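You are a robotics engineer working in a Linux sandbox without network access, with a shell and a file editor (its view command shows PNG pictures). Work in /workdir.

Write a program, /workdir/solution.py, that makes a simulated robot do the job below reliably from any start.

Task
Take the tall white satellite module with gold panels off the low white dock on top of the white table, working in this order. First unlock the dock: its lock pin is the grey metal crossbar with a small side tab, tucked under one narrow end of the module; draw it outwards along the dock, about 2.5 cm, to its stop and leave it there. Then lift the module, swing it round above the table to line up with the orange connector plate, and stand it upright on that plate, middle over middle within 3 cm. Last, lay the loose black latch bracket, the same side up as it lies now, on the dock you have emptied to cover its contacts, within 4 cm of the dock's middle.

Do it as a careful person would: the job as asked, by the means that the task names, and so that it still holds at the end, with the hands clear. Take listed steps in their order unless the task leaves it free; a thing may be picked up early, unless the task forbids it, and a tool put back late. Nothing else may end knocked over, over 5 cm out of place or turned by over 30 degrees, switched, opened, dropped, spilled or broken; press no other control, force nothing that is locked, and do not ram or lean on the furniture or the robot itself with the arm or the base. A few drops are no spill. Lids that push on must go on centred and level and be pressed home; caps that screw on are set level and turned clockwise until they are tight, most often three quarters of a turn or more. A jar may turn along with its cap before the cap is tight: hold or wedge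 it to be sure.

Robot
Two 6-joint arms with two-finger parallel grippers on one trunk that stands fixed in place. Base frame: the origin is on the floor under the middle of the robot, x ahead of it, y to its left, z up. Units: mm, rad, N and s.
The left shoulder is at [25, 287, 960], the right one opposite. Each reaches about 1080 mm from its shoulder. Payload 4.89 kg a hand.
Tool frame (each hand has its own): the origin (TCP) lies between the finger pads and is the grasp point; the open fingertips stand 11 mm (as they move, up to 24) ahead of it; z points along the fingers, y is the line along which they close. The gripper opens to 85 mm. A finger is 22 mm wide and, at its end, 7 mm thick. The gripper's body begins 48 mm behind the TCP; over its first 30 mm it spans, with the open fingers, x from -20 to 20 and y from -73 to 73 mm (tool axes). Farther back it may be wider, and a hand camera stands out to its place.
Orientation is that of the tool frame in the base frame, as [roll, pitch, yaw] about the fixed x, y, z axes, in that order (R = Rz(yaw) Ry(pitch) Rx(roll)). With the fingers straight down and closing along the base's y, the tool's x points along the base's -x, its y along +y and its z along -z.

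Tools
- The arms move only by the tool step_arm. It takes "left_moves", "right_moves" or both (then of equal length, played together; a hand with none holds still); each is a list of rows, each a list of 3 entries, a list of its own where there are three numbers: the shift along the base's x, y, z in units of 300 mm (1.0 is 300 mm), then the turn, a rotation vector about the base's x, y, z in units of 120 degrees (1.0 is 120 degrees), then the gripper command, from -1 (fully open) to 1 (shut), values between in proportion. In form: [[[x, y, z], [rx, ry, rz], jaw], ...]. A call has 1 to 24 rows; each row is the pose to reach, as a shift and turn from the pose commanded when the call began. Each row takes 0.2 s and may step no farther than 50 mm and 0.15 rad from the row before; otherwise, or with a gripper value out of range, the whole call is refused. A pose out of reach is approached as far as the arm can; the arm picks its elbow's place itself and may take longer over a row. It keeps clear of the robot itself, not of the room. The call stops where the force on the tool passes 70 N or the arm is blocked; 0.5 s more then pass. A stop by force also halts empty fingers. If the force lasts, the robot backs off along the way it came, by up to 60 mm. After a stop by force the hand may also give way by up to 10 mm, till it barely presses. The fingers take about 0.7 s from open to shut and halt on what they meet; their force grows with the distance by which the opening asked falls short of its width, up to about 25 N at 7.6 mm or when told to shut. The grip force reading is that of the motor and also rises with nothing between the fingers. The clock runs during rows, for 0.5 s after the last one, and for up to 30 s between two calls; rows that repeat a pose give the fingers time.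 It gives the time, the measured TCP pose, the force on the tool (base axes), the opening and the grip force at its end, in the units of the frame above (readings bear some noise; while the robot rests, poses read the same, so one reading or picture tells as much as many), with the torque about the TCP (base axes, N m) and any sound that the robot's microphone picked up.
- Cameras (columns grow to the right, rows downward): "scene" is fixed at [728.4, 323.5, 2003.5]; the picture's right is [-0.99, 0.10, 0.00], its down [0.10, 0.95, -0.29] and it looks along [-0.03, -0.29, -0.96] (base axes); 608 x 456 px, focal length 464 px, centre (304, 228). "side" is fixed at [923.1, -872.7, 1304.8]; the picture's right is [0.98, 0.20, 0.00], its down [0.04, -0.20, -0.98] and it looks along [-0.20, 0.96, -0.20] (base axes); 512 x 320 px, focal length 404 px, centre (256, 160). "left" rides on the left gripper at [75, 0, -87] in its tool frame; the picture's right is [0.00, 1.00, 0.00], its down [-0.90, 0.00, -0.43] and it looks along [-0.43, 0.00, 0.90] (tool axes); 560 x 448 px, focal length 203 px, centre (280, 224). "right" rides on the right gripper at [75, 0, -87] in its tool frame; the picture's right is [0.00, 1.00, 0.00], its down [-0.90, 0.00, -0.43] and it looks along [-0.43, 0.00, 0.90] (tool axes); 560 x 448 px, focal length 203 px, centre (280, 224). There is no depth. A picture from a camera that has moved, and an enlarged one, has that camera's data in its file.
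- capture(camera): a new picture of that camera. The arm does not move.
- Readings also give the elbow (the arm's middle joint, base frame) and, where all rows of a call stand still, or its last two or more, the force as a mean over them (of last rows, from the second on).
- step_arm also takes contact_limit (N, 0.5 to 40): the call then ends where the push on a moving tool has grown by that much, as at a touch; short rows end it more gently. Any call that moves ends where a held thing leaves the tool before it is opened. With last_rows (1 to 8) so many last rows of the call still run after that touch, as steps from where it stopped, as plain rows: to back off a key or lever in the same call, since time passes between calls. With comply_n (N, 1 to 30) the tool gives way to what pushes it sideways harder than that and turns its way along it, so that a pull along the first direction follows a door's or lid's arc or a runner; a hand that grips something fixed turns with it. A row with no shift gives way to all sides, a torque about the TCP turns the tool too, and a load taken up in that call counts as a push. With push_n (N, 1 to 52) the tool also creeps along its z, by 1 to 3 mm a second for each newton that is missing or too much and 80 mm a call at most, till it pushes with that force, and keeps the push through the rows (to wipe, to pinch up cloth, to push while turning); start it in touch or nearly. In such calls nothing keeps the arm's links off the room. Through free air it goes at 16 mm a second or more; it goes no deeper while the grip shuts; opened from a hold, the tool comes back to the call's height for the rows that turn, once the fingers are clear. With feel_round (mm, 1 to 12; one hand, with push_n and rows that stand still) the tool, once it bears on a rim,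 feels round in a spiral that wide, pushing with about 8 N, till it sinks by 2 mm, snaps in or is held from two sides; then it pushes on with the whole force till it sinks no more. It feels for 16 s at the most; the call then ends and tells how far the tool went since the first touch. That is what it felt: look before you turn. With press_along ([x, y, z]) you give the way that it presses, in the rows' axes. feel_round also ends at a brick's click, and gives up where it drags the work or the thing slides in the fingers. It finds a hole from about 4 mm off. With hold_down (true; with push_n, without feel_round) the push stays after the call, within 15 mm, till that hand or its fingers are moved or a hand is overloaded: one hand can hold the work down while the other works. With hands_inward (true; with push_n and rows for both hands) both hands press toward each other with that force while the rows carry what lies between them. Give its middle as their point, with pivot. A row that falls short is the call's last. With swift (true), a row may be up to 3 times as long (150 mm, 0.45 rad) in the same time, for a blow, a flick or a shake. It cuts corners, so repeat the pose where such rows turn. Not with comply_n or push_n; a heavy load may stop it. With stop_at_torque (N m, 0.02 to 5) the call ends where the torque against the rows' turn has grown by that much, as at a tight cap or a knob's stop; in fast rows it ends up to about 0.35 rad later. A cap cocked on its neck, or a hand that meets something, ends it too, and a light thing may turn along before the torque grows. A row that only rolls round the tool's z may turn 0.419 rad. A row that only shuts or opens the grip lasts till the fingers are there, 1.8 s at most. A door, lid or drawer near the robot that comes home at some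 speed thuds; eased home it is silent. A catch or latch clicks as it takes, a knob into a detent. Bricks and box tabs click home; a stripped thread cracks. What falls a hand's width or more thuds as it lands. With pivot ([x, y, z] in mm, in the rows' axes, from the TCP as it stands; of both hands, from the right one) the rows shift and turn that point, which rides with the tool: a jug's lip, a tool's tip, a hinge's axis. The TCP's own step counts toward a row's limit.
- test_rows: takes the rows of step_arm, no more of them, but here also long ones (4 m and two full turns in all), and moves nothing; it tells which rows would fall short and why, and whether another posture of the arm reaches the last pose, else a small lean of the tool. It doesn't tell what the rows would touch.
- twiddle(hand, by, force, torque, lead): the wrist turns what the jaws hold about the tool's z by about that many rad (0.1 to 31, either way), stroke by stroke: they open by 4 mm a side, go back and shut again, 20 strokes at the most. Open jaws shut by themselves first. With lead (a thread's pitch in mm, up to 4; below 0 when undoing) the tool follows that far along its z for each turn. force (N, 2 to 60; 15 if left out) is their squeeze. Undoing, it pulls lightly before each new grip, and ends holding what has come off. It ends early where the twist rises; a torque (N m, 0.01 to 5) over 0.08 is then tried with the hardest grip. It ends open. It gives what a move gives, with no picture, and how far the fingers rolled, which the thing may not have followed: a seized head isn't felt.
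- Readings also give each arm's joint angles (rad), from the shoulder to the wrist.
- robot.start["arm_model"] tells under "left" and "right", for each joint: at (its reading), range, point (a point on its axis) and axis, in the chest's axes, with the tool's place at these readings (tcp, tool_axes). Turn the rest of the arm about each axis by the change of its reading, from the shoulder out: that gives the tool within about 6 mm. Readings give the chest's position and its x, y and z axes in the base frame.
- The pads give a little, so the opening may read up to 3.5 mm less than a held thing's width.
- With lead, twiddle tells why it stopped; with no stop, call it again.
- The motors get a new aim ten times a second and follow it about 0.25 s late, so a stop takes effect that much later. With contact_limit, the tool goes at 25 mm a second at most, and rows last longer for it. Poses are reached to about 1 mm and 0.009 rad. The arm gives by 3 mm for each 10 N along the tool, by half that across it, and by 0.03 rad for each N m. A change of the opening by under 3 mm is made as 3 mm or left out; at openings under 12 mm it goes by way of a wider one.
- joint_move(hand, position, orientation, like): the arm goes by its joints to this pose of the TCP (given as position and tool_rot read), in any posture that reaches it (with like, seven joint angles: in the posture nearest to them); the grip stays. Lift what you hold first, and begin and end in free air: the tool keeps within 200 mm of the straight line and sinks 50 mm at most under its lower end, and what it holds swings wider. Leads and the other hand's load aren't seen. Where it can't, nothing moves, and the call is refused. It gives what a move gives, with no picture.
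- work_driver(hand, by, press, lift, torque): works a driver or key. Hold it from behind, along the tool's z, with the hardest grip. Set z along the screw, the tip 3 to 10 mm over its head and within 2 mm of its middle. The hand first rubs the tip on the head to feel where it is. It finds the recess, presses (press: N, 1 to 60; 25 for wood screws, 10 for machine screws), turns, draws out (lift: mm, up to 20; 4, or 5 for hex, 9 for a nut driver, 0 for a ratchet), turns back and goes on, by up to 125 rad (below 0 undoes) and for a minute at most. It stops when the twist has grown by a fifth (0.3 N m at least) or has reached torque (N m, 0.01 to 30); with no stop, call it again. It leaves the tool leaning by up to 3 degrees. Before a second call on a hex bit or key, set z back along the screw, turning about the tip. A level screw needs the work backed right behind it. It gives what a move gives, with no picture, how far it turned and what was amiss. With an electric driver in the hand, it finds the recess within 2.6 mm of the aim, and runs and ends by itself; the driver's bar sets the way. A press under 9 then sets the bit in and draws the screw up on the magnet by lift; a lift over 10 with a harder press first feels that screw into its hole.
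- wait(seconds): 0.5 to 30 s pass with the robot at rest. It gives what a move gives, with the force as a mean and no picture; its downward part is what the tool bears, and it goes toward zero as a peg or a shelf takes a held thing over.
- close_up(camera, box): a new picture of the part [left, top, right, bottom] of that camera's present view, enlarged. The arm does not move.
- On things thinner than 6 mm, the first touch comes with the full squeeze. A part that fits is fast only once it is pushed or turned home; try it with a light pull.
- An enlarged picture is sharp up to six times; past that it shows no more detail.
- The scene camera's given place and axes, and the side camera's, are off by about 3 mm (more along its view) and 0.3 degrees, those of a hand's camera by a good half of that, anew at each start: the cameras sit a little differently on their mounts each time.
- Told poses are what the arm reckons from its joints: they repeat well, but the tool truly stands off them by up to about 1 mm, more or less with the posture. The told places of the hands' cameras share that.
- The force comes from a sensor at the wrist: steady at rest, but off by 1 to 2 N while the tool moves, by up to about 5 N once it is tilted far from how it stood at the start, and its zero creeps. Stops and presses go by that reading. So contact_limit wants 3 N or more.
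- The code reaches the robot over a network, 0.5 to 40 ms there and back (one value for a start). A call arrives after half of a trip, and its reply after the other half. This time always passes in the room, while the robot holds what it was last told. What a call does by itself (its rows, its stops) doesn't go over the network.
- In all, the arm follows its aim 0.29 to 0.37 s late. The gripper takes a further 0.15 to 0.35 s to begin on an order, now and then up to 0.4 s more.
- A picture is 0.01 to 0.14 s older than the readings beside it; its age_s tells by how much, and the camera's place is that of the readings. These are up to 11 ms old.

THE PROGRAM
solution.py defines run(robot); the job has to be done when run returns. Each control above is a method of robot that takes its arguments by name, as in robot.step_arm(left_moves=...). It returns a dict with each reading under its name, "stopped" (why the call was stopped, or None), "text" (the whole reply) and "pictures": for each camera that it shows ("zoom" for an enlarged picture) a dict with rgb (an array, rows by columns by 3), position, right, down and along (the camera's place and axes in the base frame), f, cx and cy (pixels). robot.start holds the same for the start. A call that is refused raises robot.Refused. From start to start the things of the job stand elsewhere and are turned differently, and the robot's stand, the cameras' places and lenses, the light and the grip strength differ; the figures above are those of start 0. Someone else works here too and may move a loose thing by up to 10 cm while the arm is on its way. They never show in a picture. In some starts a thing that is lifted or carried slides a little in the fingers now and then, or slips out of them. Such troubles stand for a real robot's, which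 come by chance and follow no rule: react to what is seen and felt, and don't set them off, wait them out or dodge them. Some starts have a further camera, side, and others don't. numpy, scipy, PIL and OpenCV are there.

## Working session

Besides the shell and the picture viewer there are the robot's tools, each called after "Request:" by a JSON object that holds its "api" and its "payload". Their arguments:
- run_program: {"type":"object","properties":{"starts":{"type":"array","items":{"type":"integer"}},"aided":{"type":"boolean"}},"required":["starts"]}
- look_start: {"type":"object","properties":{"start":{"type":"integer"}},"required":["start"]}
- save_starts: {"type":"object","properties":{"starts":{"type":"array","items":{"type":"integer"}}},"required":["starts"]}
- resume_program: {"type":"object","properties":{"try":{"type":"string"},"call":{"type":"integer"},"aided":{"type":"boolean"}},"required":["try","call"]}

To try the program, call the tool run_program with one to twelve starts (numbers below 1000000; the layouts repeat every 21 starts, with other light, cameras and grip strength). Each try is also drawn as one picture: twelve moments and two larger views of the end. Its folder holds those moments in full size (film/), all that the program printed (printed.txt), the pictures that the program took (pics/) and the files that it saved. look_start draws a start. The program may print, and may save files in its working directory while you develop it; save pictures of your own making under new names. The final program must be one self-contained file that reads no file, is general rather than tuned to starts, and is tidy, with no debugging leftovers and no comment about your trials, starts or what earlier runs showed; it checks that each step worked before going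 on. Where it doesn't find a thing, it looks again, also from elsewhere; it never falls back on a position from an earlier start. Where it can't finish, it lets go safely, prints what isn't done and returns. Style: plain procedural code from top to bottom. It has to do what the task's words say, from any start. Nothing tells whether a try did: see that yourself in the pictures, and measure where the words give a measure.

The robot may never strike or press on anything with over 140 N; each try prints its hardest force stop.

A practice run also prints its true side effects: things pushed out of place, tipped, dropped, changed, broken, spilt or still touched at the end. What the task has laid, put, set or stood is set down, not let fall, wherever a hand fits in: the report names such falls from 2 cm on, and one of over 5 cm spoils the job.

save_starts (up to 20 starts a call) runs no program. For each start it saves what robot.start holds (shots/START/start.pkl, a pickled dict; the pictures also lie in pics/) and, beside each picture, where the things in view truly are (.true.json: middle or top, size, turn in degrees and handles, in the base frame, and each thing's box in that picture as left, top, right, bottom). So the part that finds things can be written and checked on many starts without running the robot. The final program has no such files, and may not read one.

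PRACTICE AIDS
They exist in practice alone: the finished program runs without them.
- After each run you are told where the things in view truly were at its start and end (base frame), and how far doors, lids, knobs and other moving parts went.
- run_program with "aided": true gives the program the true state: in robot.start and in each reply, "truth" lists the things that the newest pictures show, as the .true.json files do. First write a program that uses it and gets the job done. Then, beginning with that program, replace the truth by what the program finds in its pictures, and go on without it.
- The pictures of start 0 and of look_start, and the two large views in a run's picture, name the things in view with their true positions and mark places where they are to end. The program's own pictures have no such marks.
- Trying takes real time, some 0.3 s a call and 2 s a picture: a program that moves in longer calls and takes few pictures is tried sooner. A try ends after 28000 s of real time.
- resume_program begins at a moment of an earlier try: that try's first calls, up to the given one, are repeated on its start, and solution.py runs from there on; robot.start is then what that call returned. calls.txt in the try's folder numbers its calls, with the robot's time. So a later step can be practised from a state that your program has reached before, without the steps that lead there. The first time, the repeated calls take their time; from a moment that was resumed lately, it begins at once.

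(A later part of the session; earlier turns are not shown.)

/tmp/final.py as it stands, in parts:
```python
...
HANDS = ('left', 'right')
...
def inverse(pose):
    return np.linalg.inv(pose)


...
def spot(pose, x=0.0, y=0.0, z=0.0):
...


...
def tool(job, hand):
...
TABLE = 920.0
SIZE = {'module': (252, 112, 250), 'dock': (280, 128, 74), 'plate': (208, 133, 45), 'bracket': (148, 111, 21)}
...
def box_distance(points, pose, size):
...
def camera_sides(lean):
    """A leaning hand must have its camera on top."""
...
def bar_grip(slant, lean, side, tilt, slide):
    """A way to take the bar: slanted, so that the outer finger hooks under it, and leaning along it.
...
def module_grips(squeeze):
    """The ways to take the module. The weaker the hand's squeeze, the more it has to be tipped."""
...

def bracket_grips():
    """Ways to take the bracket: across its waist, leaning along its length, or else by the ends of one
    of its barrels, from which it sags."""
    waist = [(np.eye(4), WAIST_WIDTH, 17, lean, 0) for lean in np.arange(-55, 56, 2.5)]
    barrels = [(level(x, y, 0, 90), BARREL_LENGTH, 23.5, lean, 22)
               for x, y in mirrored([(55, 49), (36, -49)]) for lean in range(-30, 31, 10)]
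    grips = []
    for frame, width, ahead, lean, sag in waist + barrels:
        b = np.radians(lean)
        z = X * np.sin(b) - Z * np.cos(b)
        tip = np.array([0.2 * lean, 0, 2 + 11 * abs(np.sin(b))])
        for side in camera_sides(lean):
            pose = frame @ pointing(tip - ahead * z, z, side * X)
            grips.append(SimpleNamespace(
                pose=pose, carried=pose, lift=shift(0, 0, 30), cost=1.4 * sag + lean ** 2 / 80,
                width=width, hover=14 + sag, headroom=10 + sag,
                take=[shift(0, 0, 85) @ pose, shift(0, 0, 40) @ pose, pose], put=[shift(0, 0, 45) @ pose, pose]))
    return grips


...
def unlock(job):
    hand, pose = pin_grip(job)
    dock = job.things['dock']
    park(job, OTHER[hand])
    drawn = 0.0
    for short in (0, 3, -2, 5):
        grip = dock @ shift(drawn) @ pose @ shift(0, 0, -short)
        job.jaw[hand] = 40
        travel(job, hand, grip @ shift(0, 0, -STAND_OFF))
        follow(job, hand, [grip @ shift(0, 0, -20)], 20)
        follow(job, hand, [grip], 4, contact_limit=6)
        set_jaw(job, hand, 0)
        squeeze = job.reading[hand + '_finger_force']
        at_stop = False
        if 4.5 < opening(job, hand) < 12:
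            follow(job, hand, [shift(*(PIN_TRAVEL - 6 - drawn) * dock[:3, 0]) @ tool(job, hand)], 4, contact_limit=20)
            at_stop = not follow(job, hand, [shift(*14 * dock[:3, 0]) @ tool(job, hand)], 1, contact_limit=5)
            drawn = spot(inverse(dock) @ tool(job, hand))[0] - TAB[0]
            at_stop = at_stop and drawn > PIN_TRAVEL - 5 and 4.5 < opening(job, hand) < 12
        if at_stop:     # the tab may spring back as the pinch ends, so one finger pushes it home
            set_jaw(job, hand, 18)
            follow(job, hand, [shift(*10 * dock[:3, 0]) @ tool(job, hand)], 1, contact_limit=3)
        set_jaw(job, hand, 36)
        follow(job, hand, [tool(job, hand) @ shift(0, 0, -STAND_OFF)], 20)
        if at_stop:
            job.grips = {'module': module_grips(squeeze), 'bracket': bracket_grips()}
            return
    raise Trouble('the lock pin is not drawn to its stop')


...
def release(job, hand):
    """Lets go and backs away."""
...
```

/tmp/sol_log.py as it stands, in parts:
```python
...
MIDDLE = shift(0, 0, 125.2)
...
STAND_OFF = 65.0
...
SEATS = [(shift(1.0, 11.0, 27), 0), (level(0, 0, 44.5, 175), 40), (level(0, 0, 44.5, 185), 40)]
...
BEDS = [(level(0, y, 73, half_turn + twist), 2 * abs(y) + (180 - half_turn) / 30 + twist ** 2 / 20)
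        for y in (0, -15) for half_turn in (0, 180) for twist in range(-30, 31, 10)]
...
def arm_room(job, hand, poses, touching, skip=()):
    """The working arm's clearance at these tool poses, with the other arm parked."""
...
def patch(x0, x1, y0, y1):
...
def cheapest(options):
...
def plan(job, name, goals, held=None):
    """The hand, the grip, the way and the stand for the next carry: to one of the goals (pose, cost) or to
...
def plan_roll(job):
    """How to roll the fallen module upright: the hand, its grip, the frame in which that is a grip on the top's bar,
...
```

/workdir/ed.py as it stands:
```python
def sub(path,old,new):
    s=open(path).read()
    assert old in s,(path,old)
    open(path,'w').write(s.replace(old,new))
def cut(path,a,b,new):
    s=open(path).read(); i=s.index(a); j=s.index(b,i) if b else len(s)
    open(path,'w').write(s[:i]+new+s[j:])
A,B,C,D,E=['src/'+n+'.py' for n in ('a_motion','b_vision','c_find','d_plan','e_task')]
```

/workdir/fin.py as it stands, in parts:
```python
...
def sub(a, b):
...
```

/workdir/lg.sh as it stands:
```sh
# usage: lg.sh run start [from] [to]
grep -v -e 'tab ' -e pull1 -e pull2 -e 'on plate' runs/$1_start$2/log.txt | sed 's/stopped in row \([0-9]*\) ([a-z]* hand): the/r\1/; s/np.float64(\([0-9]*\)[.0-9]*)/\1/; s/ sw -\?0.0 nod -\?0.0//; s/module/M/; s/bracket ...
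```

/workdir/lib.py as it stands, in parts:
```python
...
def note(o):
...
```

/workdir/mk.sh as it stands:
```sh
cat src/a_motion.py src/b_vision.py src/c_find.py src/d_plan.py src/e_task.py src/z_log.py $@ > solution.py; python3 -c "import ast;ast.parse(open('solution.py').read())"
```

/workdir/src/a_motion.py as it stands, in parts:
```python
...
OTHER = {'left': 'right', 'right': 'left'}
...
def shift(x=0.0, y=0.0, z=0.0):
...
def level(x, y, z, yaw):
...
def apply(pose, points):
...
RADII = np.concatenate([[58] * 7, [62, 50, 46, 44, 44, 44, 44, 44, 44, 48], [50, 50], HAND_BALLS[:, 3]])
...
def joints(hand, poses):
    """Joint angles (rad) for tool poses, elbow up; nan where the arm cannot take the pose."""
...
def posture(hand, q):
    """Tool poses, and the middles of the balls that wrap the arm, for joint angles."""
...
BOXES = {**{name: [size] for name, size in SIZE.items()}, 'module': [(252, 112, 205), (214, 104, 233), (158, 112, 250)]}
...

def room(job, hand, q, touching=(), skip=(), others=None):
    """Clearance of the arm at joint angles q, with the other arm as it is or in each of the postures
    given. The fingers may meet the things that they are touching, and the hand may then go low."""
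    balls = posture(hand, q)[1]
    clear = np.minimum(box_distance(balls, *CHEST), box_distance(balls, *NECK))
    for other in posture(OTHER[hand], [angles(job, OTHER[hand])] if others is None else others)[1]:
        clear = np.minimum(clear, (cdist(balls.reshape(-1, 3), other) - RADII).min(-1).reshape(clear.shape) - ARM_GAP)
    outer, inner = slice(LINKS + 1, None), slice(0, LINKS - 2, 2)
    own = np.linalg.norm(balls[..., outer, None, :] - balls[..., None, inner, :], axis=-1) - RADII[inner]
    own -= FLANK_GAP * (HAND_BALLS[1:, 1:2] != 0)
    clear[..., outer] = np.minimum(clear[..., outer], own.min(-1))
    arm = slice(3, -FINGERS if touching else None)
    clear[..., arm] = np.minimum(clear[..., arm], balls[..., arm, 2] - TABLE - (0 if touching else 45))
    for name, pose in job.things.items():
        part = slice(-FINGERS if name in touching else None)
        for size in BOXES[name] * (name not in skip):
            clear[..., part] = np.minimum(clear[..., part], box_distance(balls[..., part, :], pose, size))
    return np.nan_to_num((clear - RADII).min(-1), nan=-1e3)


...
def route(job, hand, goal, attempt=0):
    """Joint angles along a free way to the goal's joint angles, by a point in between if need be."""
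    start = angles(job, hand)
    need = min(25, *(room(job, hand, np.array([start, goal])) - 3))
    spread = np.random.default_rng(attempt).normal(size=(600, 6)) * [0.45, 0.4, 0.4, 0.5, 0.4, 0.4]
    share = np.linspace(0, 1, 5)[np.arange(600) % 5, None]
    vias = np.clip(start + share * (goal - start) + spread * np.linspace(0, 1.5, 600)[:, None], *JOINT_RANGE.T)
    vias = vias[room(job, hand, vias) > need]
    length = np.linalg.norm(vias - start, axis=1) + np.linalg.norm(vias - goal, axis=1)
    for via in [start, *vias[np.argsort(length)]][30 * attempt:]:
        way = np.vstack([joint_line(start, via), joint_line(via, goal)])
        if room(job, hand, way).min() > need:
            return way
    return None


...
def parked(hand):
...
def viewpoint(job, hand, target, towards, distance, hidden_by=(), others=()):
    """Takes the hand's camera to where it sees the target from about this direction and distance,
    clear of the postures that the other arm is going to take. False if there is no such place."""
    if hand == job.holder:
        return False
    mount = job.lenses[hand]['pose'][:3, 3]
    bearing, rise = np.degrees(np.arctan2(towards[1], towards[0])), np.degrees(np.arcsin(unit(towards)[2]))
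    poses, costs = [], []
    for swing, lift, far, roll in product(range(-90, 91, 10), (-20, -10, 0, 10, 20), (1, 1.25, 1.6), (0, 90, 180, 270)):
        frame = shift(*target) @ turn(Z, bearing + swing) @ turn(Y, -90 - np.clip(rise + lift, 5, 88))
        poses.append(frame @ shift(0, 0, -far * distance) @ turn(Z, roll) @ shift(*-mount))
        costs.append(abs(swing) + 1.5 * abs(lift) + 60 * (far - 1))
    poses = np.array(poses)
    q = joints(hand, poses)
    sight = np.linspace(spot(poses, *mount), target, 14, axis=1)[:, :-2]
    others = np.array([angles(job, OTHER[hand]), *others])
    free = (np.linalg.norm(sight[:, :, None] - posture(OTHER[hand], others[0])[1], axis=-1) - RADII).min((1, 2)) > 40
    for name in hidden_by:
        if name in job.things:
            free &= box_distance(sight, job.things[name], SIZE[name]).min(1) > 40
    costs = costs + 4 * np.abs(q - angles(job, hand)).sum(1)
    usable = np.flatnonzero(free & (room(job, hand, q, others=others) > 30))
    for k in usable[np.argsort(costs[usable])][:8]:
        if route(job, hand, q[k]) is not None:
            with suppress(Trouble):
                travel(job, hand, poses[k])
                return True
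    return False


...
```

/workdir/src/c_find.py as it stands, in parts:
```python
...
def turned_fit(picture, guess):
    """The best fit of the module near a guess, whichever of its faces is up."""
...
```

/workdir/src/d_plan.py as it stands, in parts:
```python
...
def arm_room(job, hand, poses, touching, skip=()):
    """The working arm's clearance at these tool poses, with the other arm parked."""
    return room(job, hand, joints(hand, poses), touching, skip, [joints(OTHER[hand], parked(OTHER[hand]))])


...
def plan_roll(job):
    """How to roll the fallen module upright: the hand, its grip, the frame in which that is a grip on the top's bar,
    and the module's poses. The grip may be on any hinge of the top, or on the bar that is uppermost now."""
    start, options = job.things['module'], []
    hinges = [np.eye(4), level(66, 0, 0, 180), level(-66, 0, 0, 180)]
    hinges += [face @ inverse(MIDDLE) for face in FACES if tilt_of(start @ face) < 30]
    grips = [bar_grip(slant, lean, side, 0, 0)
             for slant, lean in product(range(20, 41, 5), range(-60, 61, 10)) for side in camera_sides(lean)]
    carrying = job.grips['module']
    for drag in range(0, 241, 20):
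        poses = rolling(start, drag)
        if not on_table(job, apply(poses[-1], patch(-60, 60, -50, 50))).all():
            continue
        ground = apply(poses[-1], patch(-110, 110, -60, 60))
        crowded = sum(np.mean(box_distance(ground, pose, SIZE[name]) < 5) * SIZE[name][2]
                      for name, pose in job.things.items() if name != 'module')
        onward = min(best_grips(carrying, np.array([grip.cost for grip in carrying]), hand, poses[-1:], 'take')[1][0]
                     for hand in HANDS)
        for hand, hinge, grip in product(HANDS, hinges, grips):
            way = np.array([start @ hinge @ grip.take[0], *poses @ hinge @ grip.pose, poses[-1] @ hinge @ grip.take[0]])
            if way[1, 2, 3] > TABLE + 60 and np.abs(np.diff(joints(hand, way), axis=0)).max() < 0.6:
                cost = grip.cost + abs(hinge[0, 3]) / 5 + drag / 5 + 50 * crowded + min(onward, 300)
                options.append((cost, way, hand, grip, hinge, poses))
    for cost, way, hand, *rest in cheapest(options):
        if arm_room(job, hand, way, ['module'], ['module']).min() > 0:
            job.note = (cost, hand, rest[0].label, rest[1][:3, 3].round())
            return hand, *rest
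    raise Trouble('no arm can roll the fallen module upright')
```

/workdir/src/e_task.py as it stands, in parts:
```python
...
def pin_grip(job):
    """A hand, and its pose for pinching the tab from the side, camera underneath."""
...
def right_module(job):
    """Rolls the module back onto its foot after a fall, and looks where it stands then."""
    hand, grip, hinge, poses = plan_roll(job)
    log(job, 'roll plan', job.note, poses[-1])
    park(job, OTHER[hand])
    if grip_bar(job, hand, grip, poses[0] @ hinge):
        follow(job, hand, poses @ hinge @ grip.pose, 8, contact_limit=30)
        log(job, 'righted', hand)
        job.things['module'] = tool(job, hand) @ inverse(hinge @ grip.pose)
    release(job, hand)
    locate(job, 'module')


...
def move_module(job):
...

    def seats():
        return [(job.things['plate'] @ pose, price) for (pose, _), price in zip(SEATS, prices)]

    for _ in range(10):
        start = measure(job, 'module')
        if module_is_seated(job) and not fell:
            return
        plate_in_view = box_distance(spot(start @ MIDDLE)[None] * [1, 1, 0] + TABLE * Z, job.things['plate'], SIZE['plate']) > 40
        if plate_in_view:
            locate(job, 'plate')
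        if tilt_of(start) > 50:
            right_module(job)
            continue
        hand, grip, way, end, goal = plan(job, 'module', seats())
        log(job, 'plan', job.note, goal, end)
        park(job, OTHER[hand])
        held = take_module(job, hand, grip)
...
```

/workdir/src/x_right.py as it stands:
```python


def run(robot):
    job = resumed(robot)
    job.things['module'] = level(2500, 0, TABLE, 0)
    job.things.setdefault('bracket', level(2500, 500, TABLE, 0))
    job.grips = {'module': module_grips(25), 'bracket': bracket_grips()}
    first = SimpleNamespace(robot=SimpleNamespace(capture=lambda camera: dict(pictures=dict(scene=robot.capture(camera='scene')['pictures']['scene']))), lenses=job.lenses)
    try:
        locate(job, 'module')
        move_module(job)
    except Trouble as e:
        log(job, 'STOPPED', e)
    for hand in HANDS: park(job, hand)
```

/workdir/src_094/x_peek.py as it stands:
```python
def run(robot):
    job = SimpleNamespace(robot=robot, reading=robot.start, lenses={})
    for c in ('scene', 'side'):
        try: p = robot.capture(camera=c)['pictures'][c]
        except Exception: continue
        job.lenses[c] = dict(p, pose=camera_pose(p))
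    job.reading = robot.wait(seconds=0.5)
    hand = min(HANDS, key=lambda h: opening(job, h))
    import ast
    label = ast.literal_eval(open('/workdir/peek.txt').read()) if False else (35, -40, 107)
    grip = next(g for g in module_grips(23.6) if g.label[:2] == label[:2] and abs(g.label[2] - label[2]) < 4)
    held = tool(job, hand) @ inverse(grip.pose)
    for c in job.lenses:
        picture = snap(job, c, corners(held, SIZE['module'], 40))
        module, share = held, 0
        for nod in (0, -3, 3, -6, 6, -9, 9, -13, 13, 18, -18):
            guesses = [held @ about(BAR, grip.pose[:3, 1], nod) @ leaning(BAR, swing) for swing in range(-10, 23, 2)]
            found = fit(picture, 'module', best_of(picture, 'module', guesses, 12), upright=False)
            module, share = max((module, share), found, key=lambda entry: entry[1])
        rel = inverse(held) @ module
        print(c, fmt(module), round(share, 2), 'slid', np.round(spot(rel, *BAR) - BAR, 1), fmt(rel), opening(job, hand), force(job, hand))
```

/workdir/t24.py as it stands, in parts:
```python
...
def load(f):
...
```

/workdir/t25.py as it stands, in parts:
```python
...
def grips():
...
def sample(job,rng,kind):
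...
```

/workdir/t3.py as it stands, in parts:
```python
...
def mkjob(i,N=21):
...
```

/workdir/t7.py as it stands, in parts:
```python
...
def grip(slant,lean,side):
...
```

```bash
cd /workdir; cat > /tmp/e.py <<'E'
import sys; sys.path.insert(0,'/workdir')
from ed import *
sub(D,'''    grips = [bar_grip(slant, lean, side, 0, 0)
             for slant, lean in product(range(20, 41, 5), range(-60, 61, 10)) for side in camera_sides(lean)]
    carrying = job.grips['module']
''','''    carrying = job.grips['module']
''')
sub(D,"product(HANDS, hinges, grips):","product(HANDS, hinges, job.grips['fallen']):")
sub(D,'''def bracket_grips():
''','''def rolling_grips():
    """The ways to take the module by a hinge if it has fallen over."""
    return [bar_grip(slant, lean, side, 0, 0)
            for slant, lean in product(range(20, 41, 5), range(-60, 61, 10)) for side in camera_sides(lean)]


def bracket_grips():
''')
sub(E,"job.grips = {'module': module_grips(squeeze), 'bracket': bracket_grips()}","job.grips = {'module': module_grips(squeeze), 'fallen': rolling_grips(), 'bracket': bracket_grips()}")
sub(E,'''        job.things['module'] = tool(job, hand) @ inverse(hinge @ grip.pose)
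    release(job, hand)
''','''        job.things['module'] = tool(job, hand) @ inverse(hinge @ grip.pose)
    grip.cost += 10
    release(job, hand)
''')
sub(E,'''        plate_in_view = box_distance(spot(start @ MIDDLE)[None] * [1, 1, 0] + TABLE * Z, job.things['plate'], SIZE['plate']) > 40
''','''        below = np.array([[*spot(start @ MIDDLE)[:2], TABLE]])
        plate_in_view = box_distance(below, job.things['plate'], SIZE['plate']) > 40
''')
sub('src/x_right.py',"'bracket': bracket_grips()}","'fallen': rolling_grips(), 'bracket': bracket_grips()}")
E
python3 /tmp/e.py; python3 fin.py /tmp/final.py; sh mk.sh src/x_res.py src/x_right.py
```

```text
unused def run
1507 lines; longest 120
```

Request:
{"api": "resume_program", "payload": {"try": "091_start500", "call": 40, "aided": true}}

```text
start 500: the program ran to its end; ended at 242 s after 64 calls; force stops 0; side effects: none; picture: runs/103_start500/film.png
truly, at the start (base frame, mm): corner dock lock pin middle [859.0, -388.0, 985.0], slid to 26.0 (shut 0.0, open 26.0); satellite module middle [892.0, -330.0, 1100.0], turned -107.0 degrees; spare connector plate middle [779.0, 210.0, 942.0], turned -43.0 degrees; small latch bracket middle [748.0, -228.0, 930.0], turned 84.0 degrees; corner dock middle [892.0, -330.0, 956.0], turned -107.0 degrees
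truly, at the end (base frame, mm): corner dock lock pin middle [852.0, -413.0, 985.0], slid to -0.0 (shut 0.0, open 26.0); satellite module middle [778.0, 237.0, 1072.0], turned -47.0 degrees; spare connector plate middle [767.0, 229.0, 942.0], turned -46.0 degrees; small latch bracket middle [748.0, -228.0, 930.0], turned 84.0 degrees; corner dock middle [892.0, -330.0, 956.0], turned -107.0 degrees
truly, parts that move: corner dock lock pin slides from 0 (shut) to 26 (open) mm: 26 at the start, -0 to 26 on the way, -0 at the end; corner dock contact block slides from 0 (shut) to 3 (open) mm: -0 at the start, -0 to -0 on the way, -0 at the end
```

Request:
{"api": "resume_program", "payload": {"try": "093_start508", "call": 42, "aided": true}}

```text
start 508: the program ran to its end; ended at 365 s after 117 calls; force stops 3, the hardest at 88 N; side effects: none; picture: runs/104_start508/film.png
truly, at the start (base frame, mm): corner dock lock pin middle [860.0, -246.0, 985.0], slid to 26.0 (shut 0.0, open 26.0); satellite module middle [892.0, -189.0, 1100.0], turned -107.0 degrees; spare connector plate middle [764.0, 268.0, 942.0], turned -32.0 degrees; small latch bracket middle [747.0, -30.0, 930.0], turned -180.0 degrees; corner dock middle [892.0, -189.0, 956.0], turned -107.0 degrees
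truly, at the end (base frame, mm): corner dock lock pin middle [852.0, -271.0, 985.0], slid to 0.2 (shut 0.0, open 26.0); satellite module middle [771.0, 277.0, 1072.0], turned -32.0 degrees; spare connector plate middle [764.0, 268.0, 942.0], turned -32.0 degrees; small latch bracket middle [786.0, 5.0, 930.0], turned 140.0 degrees; corner dock middle [892.0, -189.0, 956.0], turned -107.0 degrees
truly, parts that move: corner dock lock pin slides from 0 (shut) to 26 (open) mm: 26 at the start, 0.2 to 26 on the way, 0.2 at the end; corner dock contact block slides from 0 (shut) to 3 (open) mm: -0 at the start, -0 to -0 on the way, -0 at the end
```

```bash
cd /workdir; sh lg.sh 103 500 1 14; echo; sh lg.sh 104 508 1 50
```

```text
91s sighting M scene [890.1 -18.7 920.0 yaw 102.1] 0.82
99s inspect M R [890.3 -29.8 920.6 yaw 99.7 sw 0.1 nod 4.8] 0.71
99s inspect turned M R [918.4 -139.9 1045.4 yaw 141.0 sw -141.5 nod -89.8] 0.98
104s sighting plate scene [767.8 229.4 920.0 yaw -46.6] 0.85
104s roll plan (141, 'right', (40, -40, 0, 0), array([0., 0., 0.])) [900.7 -59.7 920.0 yaw -77.7]
126s narrow R | F[0, -1, 1] op 29.7 N 0.4 
128s deep R -1.10 | F[1, -1, 0] op 29.3 N 0.1 r9 force
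129s bar shut R -0.40 | F[0, -3, 1] op 26.4 N 31.5 
148s righted R | F[4, -2, 6] op 26.4 N 32.2 
152s    !! R 7.10  [-0.03  0.5   1.16  2.17  0.73  1.29] | F[1, 1, -1] op 49.3 N 0.1 
152s    why every row is in reach
156s sighting M scene [909.3 -68.4 920.0 yaw -81.8] 0.96
164s inspect M R [911.3 -66.3 919.9 yaw -81.0 sw 0.2 nod -0.0] 0.96
168s sighting plate scene [768.2 230.0 920.0 yaw -46.5] 0.85

88s sighting M scene [717.0 10.1 920.0 yaw 136.5] 0.86
96s inspect M L [720.9 -3.7 924.1 yaw 134.8 sw 0.6 nod 2.8] 0.43
96s inspect M L [720.9 -3.7 924.1 yaw 134.8 sw 0.6 nod 2.8] 0.43
96s inspect askew M L [714.9 -8.7 927.5 yaw -42.5 sw 3.0 nod -3.8] 0.38
96s inspect turned M L [817.9 -82.1 1056.7 yaw 142.4 sw -174.5 nod -86.4] 0.87
105s sighting plate scene [763.4 271.3 920.0 yaw -32.4] 0.96
105s roll plan (526, 'right', (30, -10, 0, 0), array([0., 0., 0.])) [719.9 9.7 919.8 yaw -43.5]
120s    !! R 140.80 stops so far: 1, the hardest at 76 N r14 force on the tool passed its limit at 76 N (the readings are from after the stop); the commanded pose is
121s    !! R 116.10 stops so far: 2, the hardest at 88 N r4 force on the tool passed its limit at 88 N (the readings are from after the stop); the commanded pose is 
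123s    !! R 1.50 stops so far: 2, the hardest at 88 N [ 0.92  0.73  1.67  3.67  2.7  -2.92] | F[0, 0, -1] op 48.3 N 0.1 
124s    !! R 0.80 stops so far: 2, the hardest at 88 N [ 0.85  0.77  1.61  3.7   2.64 -2.94] | F[0, -1, -1] op 48.3 N 0.0 
127s    !! R 0.10 stops so far: 2, the hardest at 88 N [ 0.83  0.79  1.6   3.72  2.62 -2.96] | F[-1, 0, 0] op 28.3 N 0.1 
127s narrow R | F[-1, 0, 0] op 28.3 N 0.1 
130s deep R -1.80 | F[0, 0, -1] op 28.8 N 0.2 r11 forc
132s    !! R 4.70 stops so far: 2, the hardest at 88 N [ 0.83  0.79  1.6   3.73  2.61 -2.97] | F[-10, 4, -1] op 0.0 N 19.7 
132s bar shut R -26.00 | F[-10, 4, -1] op 0.0 N 19.7 
134s    !! R 2.90 stops so far: 2, the hardest at 88 N [ 0.83  0.79  1.6   3.73  2.62 -2.97] | F[-4, 0, -3] op 48.7 N 0.3 
136s    !! R 7.90 stops so far: 2, the hardest at 88 N [ 0.92  0.74  1.66  3.7   2.7  -2.92] | F[0, -1, -1] op 48.3 N 0.0 
136s    why every row is in reach
139s    !! R 352.50 stops so far: 3, the hardest at 88 N r8 force on the tool passed its limit at 70 N (the readings are from after the stop); the commanded pose is 
140s    !! R 340.00 stops so far: 3, the hardest at 88 N r4 held thing L the tool; the commanded pose is now the measured one [ 0.41  0.31  1.75  3.01  2.4  -2.41] |
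144s    !! R 2.80 stops so far: 3, the hardest at 88 N [-0.32 -0.14  1.69  2.08  1.95 -1.58] | F[-1, 0, -2] op 48.1 N 0.1 
147s    !! R 1.00 stops so far: 3, the hardest at 88 N [-0.91 -0.59  1.63  1.04  1.58 -0.92] | F[0, 0, 0] op 48.1 N 0.0 
147s sighting M scene [676.6 -185.8 920.0 yaw -99.0] 0.85
154s    !! R 1.10 stops so far: 3, the hardest at 88 N [ 0.64 -0.43  2.48  3.12  2.3   1.94] | F[1, 0, 0] op 48.1 N 0.1 
154s inspect M R [676.2 -181.8 927.7 yaw -101.9 sw -2.9 nod 2.4] 0.58
154s inspect M R [676.4 -181.8 927.7 yaw -101.9 sw -3.0 nod 2.4] 0.58
154s inspect askew M R [635.0 -183.6 915.0 yaw 84.9 sw -10.2 nod 0.0] 0.65
154s inspect turned M R [696.6 -65.0 1046.5 yaw 175.1 sw 94.1 nod -89.7] 1.00
162s    !! R 0.40 stops so far: 3, the hardest at 88 N [-0.92 -0.59  1.63  1.04  1.57 -0.92] | F[0, 0, 0] op 48.1 N 0.0 
162s sighting plate scene [763.5 271.1 920.0 yaw -32.4] 0.95
162s roll plan (70, 'right', (30, 20, 0, 0), array([-66.,   0.,   0.])) [680.6 -165.9 920.0 yaw 81.2]
174s    !! R 0.40 stops so far: 3, the hardest at 88 N [-0.78 -0.28  2.04  1.82  0.96  0.4 ] | F[1, 0, 1] op 48.1 N 0.0 
177s    !! R 1.10 stops so far: 3, the hardest at 88 N [-0.64  0.02  2.43  2.57  0.35  1.69] | F[1, -2, 0] op 48.1 N 0.0 
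178s    !! R 1.00 stops so far: 3, the hardest at 88 N [-0.53  0.2   2.41  3.03  0.39  2.01] | F[1, -1, 1] op 48.1 N 0.0 
181s    !! R 0.00 stops so far: 3, the hardest at 88 N [-0.5   0.26  2.39  3.13  0.39  2.07] | F[1, -1, 1] op 28.8 N 0.0 
181s narrow R | F[1, -1, 1] op 28.8 N 0.0 
184s deep R 3.50 | F[1, -2, 0] op 29.2 N 0.4 r15 forc
186s    !! R 0.50 stops so far: 3, the hardest at 88 N [-0.47  0.29  2.37  3.17  0.4   2.12] | F[-2, -3, 1] op 26.5 N 27.7 
186s bar shut R 0.50 | F[-2, -3, 1] op 26.5 N 27.7 
188s    !! R 1.10 stops so far: 3, the hardest at 88 N [-0.47  0.29  2.37  3.19  0.4   2.13] | F[1, -1, 1] op 30.0 N 0.0 
189s    !! R 0.50 stops so far: 3, the hardest at 88 N [-0.47  0.29  2.37  3.18  0.4   2.12] | F[1, -2, 2] op 25.2 N 27.8 
189s bar shut R -0.80 | F[1, -2, 2] op 25.2 N 27.8 
207s righted R | F[-3, 3, 1] op 25.6 N 27.7 
209s    !! R 0.20 stops so far: 3, the hardest at 88 N [0.34 0.12 1.57 2.   2.13 2.06] | F[-1, 0, -1] op 48.1 N 0.0 
211s    !! R 2.60 stops so far: 3, the hardest at 88 N [0.4  0.09 1.46 1.84 2.14 2.13] | F[0, 0, -2] op 48.1 N 0.0 
215s    !! R 0.40 stops so far: 3, the hardest at 88 N [-0.92 -0.59  1.63  1.04  1.57 -0.92] | F[0, -1, 0] op 48.1 N 0.1 
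215s sighting M scene [680.1 -164.5 920.0 yaw 81.8] 0.92
223s    !! R 0.60 stops so far: 3, the hardest at 88 N [ 0.68 -0.37  2.45  3.12  2.32  1.95] | F[0, -1, -1] op 48.1 N 0.0 
223s inspect M R [680.5 -165.4 920.7 yaw 81.2 sw -0.1 nod 0.1] 1.00
```

View /workdir/runs/104_start508/film.png

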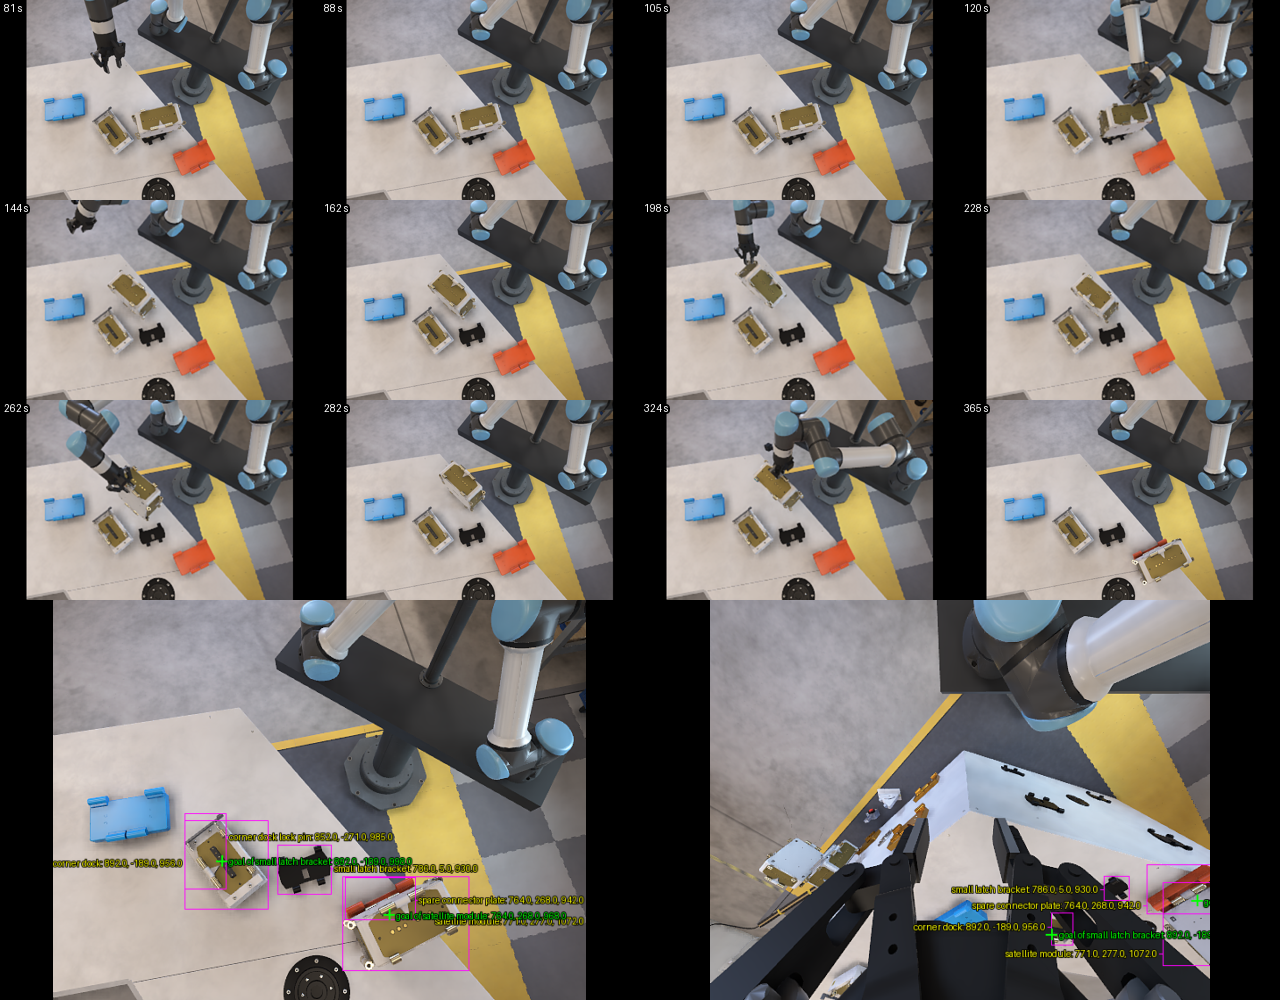

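```bash
cd /workdir; sh mk.sh; ls runs/104_start508/pics | grep png | head -14; cat > t35.py <<'E'
from t24 import *
from t3 import mkjob
job=mkjob(508%21,25); job.grips['fallen']=rolling_grips()
p=load('runs/104_start508/pics/'+sys.argv[1] if 0 else 'runs/101_start508/pics/068_zoom')
m,sh=turned_fit(p,level(717,10.1,920,136.5))
job.things['module']=m
for h in HANDS:
    job.reading[h+'_joint angles']=np.insert(joints(h,parked(h)),2,0)
hand,grip,hinge,poses=plan_roll(job); print(job.note)
goal=poses[0]@hinge@grip.take[0]; q=joints(hand,goal); print(q.round(2),goal.round(2))
print('room goal',room(job,hand,q),room(job,hand,q,skip=['module']))
b=posture(hand,q)[1]; print(np.min([box_distance(b,m,s) for s in BOXES['module']],0)-RADII)
w=route(job,hand,q); print(room(job,hand,w).round())
E
python3 t35.py
```

```text
056_scene.png
057_left.png
058_right.png
059_scene.png
061_scene.png
062_zoom.png
063_zoom.png
064_zoom.png
068_zoom.png
072_scene.png
073_zoom.png
096_scene.png
097_zoom.png
098_zoom.png
(np.float64(570.490337995338), 'right', (30, -10, 0, 0), array([0., 0., 0.]))
[ 0.92  0.75  1.64  3.68  2.71 -2.91] [[ 1.20000e-01 -2.30000e-01  9.70000e-01  5.38880e+02]
 [-1.00000e-02 -9.70000e-01 -2.30000e-01  7.07600e+01]
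 [ 9.90000e-01  2.00000e-02 -1.10000e-01  1.05267e+03]
 [ 0.00000e+00  0.00000e+00  0.00000e+00  1.00000e+00]]
room goal -30.71691629589236 -30.71691629589236
[642.73832281 606.32135266 570.21580653 536.24744731 505.938986
 479.90942866 458.80571705 395.53590677 374.46376528 343.64626276
 312.75356337 282.36815516 255.25476316 230.80115321 207.46258081
 185.56580454 161.56326255 263.79235231 246.34951221 179.45224528
 127.29956958 103.15941383 142.07964083  89.78998819  92.27801756
  72.51537141  76.59588533  51.40307128  55.00982937  32.32336211]
[ 45.  49.  53.  58.  62.  66.  71.  76.  78.  78.  79.  79.  80.  80.
  81.  81.  82.  82.  82.  82.  81.  81.  80.  80.  79.  79.  79.  78.
  78.  78.  78.  78.  78.  77.  75.  73.  71.  70.  68.  66.  64.  62.
  61.  59.  57.  56.  54.  52.  51.  49.  47.  46.  44.  43.  41.  39.
  38.  36.  35.  34.  32.  31.  29.  28.  27.  26.  24.  23.  22.  21.
  20.  16.  12.  12.   5.  -2.  -9. -16. -19. -20. -24. -32. -23. -29.
 -28. -18. -22. -15. -12. -10.  -2. -12. -21. -31.]
```

```bash
cd /workdir; cat > /tmp/e.py <<'E'
import sys; sys.path.insert(0,'/workdir')
from ed import *
sub(A,'''def room(job, hand, q, touching=(), skip=(), others=None):
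    """Clearance of the arm at joint angles q, with the other arm as it is or in each of the postures
    given. The fingers may meet the things that they are touching, and the hand may then go low."""
''','''def clearances(job, hand, q, touching=(), skip=(), others=None):
    """Each ball's clearance at joint angles q, with the other arm as it is or in each of the postures
    given. The fingers may meet the things that they are touching, and the hand may then go low."""
''')
sub(A,'''    return np.nan_to_num((clear - RADII).min(-1), nan=-1e3)
''','''    return np.nan_to_num(clear - RADII, nan=-1e3)
''')
sub(A,'''    need = min(25, *(room(job, hand, np.array([start, goal])) - 3))
''','''    at_ends = clearances(job, hand, np.array([start, goal])).min(0) - 3
    need = np.minimum(at_ends, np.clip(at_ends.min(), 5, 25))
''')
sub(A,"vias = vias[room(job, hand, vias) > need]","vias = vias[np.all(clearances(job, hand, vias) > need, -1)]")
sub(A,"if room(job, hand, way).min() > need:","if np.all(clearances(job, hand, way) > need):")
sub(A,"(room(job, hand, q, others=others) > 30)","(clearances(job, hand, q, others=others).min(-1) > 30)")
sub(D,"""    return room(job, hand, joints(hand, poses), touching, skip, [joints(OTHER[hand], parked(OTHER[hand]))])
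""","""    other = joints(OTHER[hand], parked(OTHER[hand]))
    return clearances(job, hand, joints(hand, poses), touching, skip, [other]).min(-1)
""")
sub(D,"""    for cost, way, hand, *rest in cheapest(options):
        if arm_room(job, hand, way, ['module'], ['module']).min() > 0:
            job.note = (cost, hand, rest[0].label, rest[1][:3, 3].round())
            return hand, *rest
""","""    for cost, way, hand, grip, hinge, poses in cheapest(options):
        scenes = [SimpleNamespace(things=dict(job.things, module=pose)) for pose in (start, *poses, poses[-1])]
        if all(arm_room(scene, hand, pose, ['module']) > 0 for scene, pose in zip(scenes, way)):
            job.note = (cost, hand, grip.label, hinge[:3, 3].round())
            return hand, grip, hinge, poses
""")
E
python3 /tmp/e.py; grep -n "[^_]room(" src/[a-e]_*.py; sh mk.sh; sed -i 's/\broom(/(lambda *a,**k: clearances(*a,**k).min(-1))(/g' t35.py; python3 t35.py | tail -8; cat t25.py | head -40
cat > t36.py <<'E'
from t3 import *
def setq(job,h,q): job.reading=dict(job.reading,**{h+'_joint angles':np.insert(q,2,0)})
def both(job,h,pose,tag,out):
    q=joints(h,pose); P=joints(h,parked(h))
    for a,b in ((P,q),(q,P)):
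        for k in HANDS: setq(job,k,joints(k,parked(k)))
        setq(job,h,a); c=clearances(job,h,q).min()
        w=route(job,h,b)
        if w is None: out.append(f'NONE {tag} {c:.0f}')
    if c<8: out.append(f'{tag} {c:.0f}')
def one(i):
    job=mkjob(i,30); out=[]
    h,pose=pin_grip(job); both(job,h,job.things['dock']@pose@shift(0,0,-STAND_OFF),'pin',out)
    both(job,h,job.things['dock']@shift(30)@pose@shift(0,0,-STAND_OFF),'pin2',out)
    for name,ref,G in (('module','plate',SEATS),('bracket','dock',BEDS)):
        for leg in range(3):
            hand,grip,way,end,goal=plan(job,name,[(job.things[ref]@p,c) for p,c in G])
            both(job,hand,job.things[name]@grip.take[0],name[0]+'take',out)
            job.things[name]=end
            both(job,hand,end@grip.put[0],name[0]+'put',out)
            if goal is not None: break
    return f'{i} '+'; '.join(out)
if __name__=='__main__':
    from multiprocessing import Pool
    print('\n'.join(Pool().map(one,range(21))))
E
time python3 t36.py
```

```text
  72.51537141  76.59588533  51.40307128  55.00982937  32.32336211]
[ 45.  48.  51.  54.  57.  61.  65.  69.  73.  77.  77.  78.  78.  78.
  79.  79.  80.  80.  80.  79.  78.  78.  77.  76.  76.  75.  75.  74.
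  74.  74.  73.  73.  73.  73.  72.  70.  68.  66.  64.  62.  61.  59.
  57.  55.  53.  51.  49.  48.  46.  44.  42.  41.  39.  37.  36.  34.
  32.  31.  29.  27.  26.  24.  23.  22.  20.  19.  17.  16.  15.  14.
  12.  11.  10.   9.   8.   7.   7.   7.   6.   5.   5.   4.   4.   4.
   3.   3.   3.   3.   2.   2.   2.   2.   2.  -3. -17. -31.]
from t3 import *
MID=np.array([0,0,125.2])
HULL=np.vstack([apply(shift(*MID)@turn(Y,k*90),slab(product((-78,78),(-55,55)),125.2)) for k in range(4)]+[slab(product((-103,103),(-50,50)),22,228)])
def roll(start,slide,n=10):
    up=start[:3,2]; axis=unit(np.cross(up,Z)); ahead=np.cross(Z,axis); total=tilt_of(start)
    poses=[start]
    for k in range(1,n):
        pts=apply(poses[-1],HULL); half=apply(about(np.zeros(3),axis,total/(n-1)/2),pts)
        pivot=pts[half[:,2].argmin()]
        p=about(pivot,axis,total/(n-1))@poses[-1]
        poses.append(shift(0,0,TABLE-apply(p,HULL)[:,2].min())@p)
    return np.array([shift(*ahead*slide*min(k/5,1))@p for k,p in enumerate(poses)])
def grips():
    G=[]
    for (nm,fr),slant,lean,side in product([('L',np.eye(4)),('a',level(66,0,0,180)),('b',level(-66,0,0,180))],(20,25,30,35,40),range(-60,61,10),(1,-1)):
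        G.append((nm,slant,lean,side,fr@bar_grip(slant,lean,side,0,0).pose))
    return G
G=grips(); GP=np.array([g[-1] for g in G])
def options(job,P):
    out=[]
    for slide in range(0,241,30):
        R=roll(P,slide); Q=R[-1]
        if not on_table(job,apply(Q,slab(mirrored([(60,-50),(60,50)]),0))).all(): continue
        if any(box_distance(apply(Q,patch(-125,125,-60,60)),job.things[o],SIZE[o]).min()<5 for o in ('dock','plate','bracket')): continue
        out.append(('free',slide))
        T=R[None]@GP[:,None]
        T=np.concatenate([T[:,:1]@shift(0,0,-45),T,T[:,-1:]@shift(0,0,-45)],1)
        for hand in HANDS:
            ok=np.flatnonzero(reaches(hand,T).all(1)&(T[:,1,2,3]>TABLE+50))
            if not len(ok): continue
            q=joints(hand,T[ok]); ok=ok[np.abs(np.diff(q,axis=1)).max((1,2))<0.7]
            if not len(ok): continue
            r=arm_room(job,hand,T[ok],['module'],['module']).min(1)
            for k in ok[r>0]: out.append((hand[0],slide,*G[k][:4]))
    return out
def sample(job,rng,kind):
    D=job.things['dock']
    for _ in range(3000):
        if kind=='dockflat':
            base=D@level(rng.uniform(-120,80),-rng.uniform(195,270),0,rng.normal(0,15)); rot=turn(X,90)
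0 
1 
2 
3 
4 
5 
6 
7 
8 
9 
10 
11 
12 
13 
14 
15 
16 
17 
18 
19 
20 
real	5m4.181s
user	8m32.172s
sys	0m46.505s
```

```bash
cd /workdir; sed -n 40,70p t25.py; grep -l plan_roll t*.py
```

```text
            base=D@level(rng.uniform(-120,80),-rng.uniform(195,270),0,rng.normal(0,15)); rot=turn(X,90)
        else:
            u=rng.uniform(0.3,0.9); c=(1-u)*D[:3,3]+u*job.things['plate'][:3,3]+np.r_[rng.normal(0,90,2),0]
            base=level(*c,rng.uniform(0,360)); rot=turn(X,rng.choice([90,-90])) if kind=='flat' else turn(Y,rng.choice([90,-90]))
        P=base@rot@shift(*-MID); P=shift(0,0,TABLE-apply(P,HULL)[:,2].min())@P
        pts=apply(P,HULL); ext=(-115,115,-115,115) if kind!='side' else (-115,115,-55,55)
        if not on_table(job,apply(base,patch(-20,20,-20,20))).all(): continue
        if all(box_distance(apply(base,patch(*ext)),job.things[o],SIZE[o]).min()>0 for o in ('dock','plate')): return P
def one(i):
    job=mkjob(i,30); rng=np.random.default_rng(i); res=[]; b0=job.things['bracket']
    for kind in ('dockflat','flat','side'):
        for k in range(4):
            P=sample(job,rng,kind)
            if P is None: continue
            job.things['bracket']=b0 if box_distance(apply(b0,patch(-70,70,-50,50)),P,SIZE['module']).min()>0 else level(0,2000,0,0)
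            job.things['module']=P; o=options(job,P)
            f=[x for x in o if x[0]=='free']; g=[x for x in o if x[0]!='free']
            res.append((kind,len(f)>0,len(g),min([x[1] for x in g],default=-1),min([abs(x[4]) for x in g],default=-1)))
    return res
if __name__=='__main__':
    from multiprocessing import Pool
    R=sum(Pool().map(one,range(21)),[])
    for kind in ('dockflat','flat','side'):
        r=[x for x in R if x[0]==kind]
        print(kind,len(r),'free',sum(x[1] for x in r),'feasible',sum(x[2]>0 for x in r),'slides',sorted(x[3] for x in r if x[2]),'leans',sorted(x[4] for x in r if x[2]))
t35.py
```

```bash
cd /workdir; cat > t37.py <<'E'
from t25 import *
def one(i):
    job=mkjob(i,30); job.grips['fallen']=rolling_grips(); rng=np.random.default_rng(i); res=[]; b0=job.things['bracket']
    for h in HANDS: job.reading=dict(job.reading,**{h+'_joint angles':np.insert(joints(h,parked(h)),2,0)})
    for kind in ('dockflat','flat','side'):
        P=sample(job,rng,kind)
        if P is None: continue
        job.things['bracket']=b0 if box_distance(apply(b0,patch(-70,70,-50,50)),P,SIZE['module']).min()>0 else level(0,2000,0,0)
        job.things['module']=P; t=time.time()
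        try:
            hand,grip,hinge,poses=plan_roll(job); q=joints(hand,poses[0]@hinge@grip.take[0])
            c=f'{job.note[0]:.0f}/{clearances(job,hand,q).min():.0f}'+('' if route(job,hand,q) is not None else ' NOROUTE')
        except Trouble: c='none'
        res.append(f'{kind} {c} ({time.time()-t:.0f}s)')
    return f'{i} '+' | '.join(res)
if __name__=='__main__':
    from multiprocessing import Pool
    print('\n'.join(Pool().map(one,range(21))))
E
time OMP_NUM_THREADS=1 python3 t37.py
```

```text
0 dockflat 73/-5 (5s) | flat 32/5 (4s) | side 53/1 (5s)
1 dockflat 50/-4 (3s) | flat none (4s) | side none (5s)
2 dockflat 46/6 (3s) | flat none (1s) | side 31/4 (6s)
3 dockflat 74/-2 (5s) | flat none (0s) | side none (2s)
4 dockflat 61/-7 (4s) | flat 61/14 (1s) | side 62/32 (1s)
5 dockflat 38/26 (4s) | flat 46/9 (2s) | side 37/7 (6s)
6 dockflat 61/-6 (6s) | flat 133/33 (6s) | side 416/-4 (7s)
7 dockflat 45/21 (5s) | flat 44/28 (5s) | side none (2s)
8 dockflat 57/-6 (4s) | flat none (0s) | side 53/-4 (7s)
9 dockflat 50/26 (4s) | flat none (5s) | side none (5s)
10 dockflat 46/26 (5s) | flat none (3s) | side 66/32 (1s)
11 dockflat 42/26 (4s) | flat 1788/-15 (3s) | side 54/33 (1s)
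12 dockflat 61/-6 (3s) | flat 61/-7 (4s) | side 227/3 (5s)
13 dockflat 49/14 (3s) | flat none (2s) | side 37/32 (5s)
14 dockflat 54/5 (5s) | flat 49/29 (2s) | side none (7s)
15 dockflat 42/26 (4s) | flat none (6s) | side 93/1 (8s)
16 dockflat 66/6 (5s) | flat 41/26 (2s) | side 41/-6 (5s)
17 dockflat 53/15 (5s) | flat 46/26 (4s) | side 73/36 (1s)
18 dockflat 54/-4 (4s) | flat none (3s) | side 29/-5 (6s)
19 dockflat 50/-4 (2s) | flat 39/16 (2s) | side none (2s)
20 dockflat 66/-20 (4s) | flat 120/-25 (3s) | side none (6s)
real	2m19.063s
user	4m5.990s
sys	0m0.592s
```

```bash
cd /workdir; rm -rf src_105; cp -r src src_105; python3 fin.py final_105.py; sh mk.sh; cat sm.sh
```

```text
unused def run
1510 lines; longest 120
# usage: sm.sh run  -> short summary per start
for d in runs/$1_start*; do s=${d##*start}; echo "== $s L$((s%21)) N$(grep -m1 'tab ' $d/log.txt | sed 's/.* N //') nudge $(grep -m1 nudge $d/log.txt | awk '{print $5}')"; sh lg.sh $1 $s | grep -e plan -e '!!' -e slid -e early -e back -e STOP -e 'no view' -e plain -e why -e askew | sed 's/watch M \([LR]\) \[[^]]*\]/w\1/; s/\[[0-9. -]*yaw[^]]*\]//; s/| F.*//' | cut -c1-110 | awk '/slid/{if(n++>0)next} /plan/{n=0} {printf "%s; ", $0} END{print ""}'; done
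```

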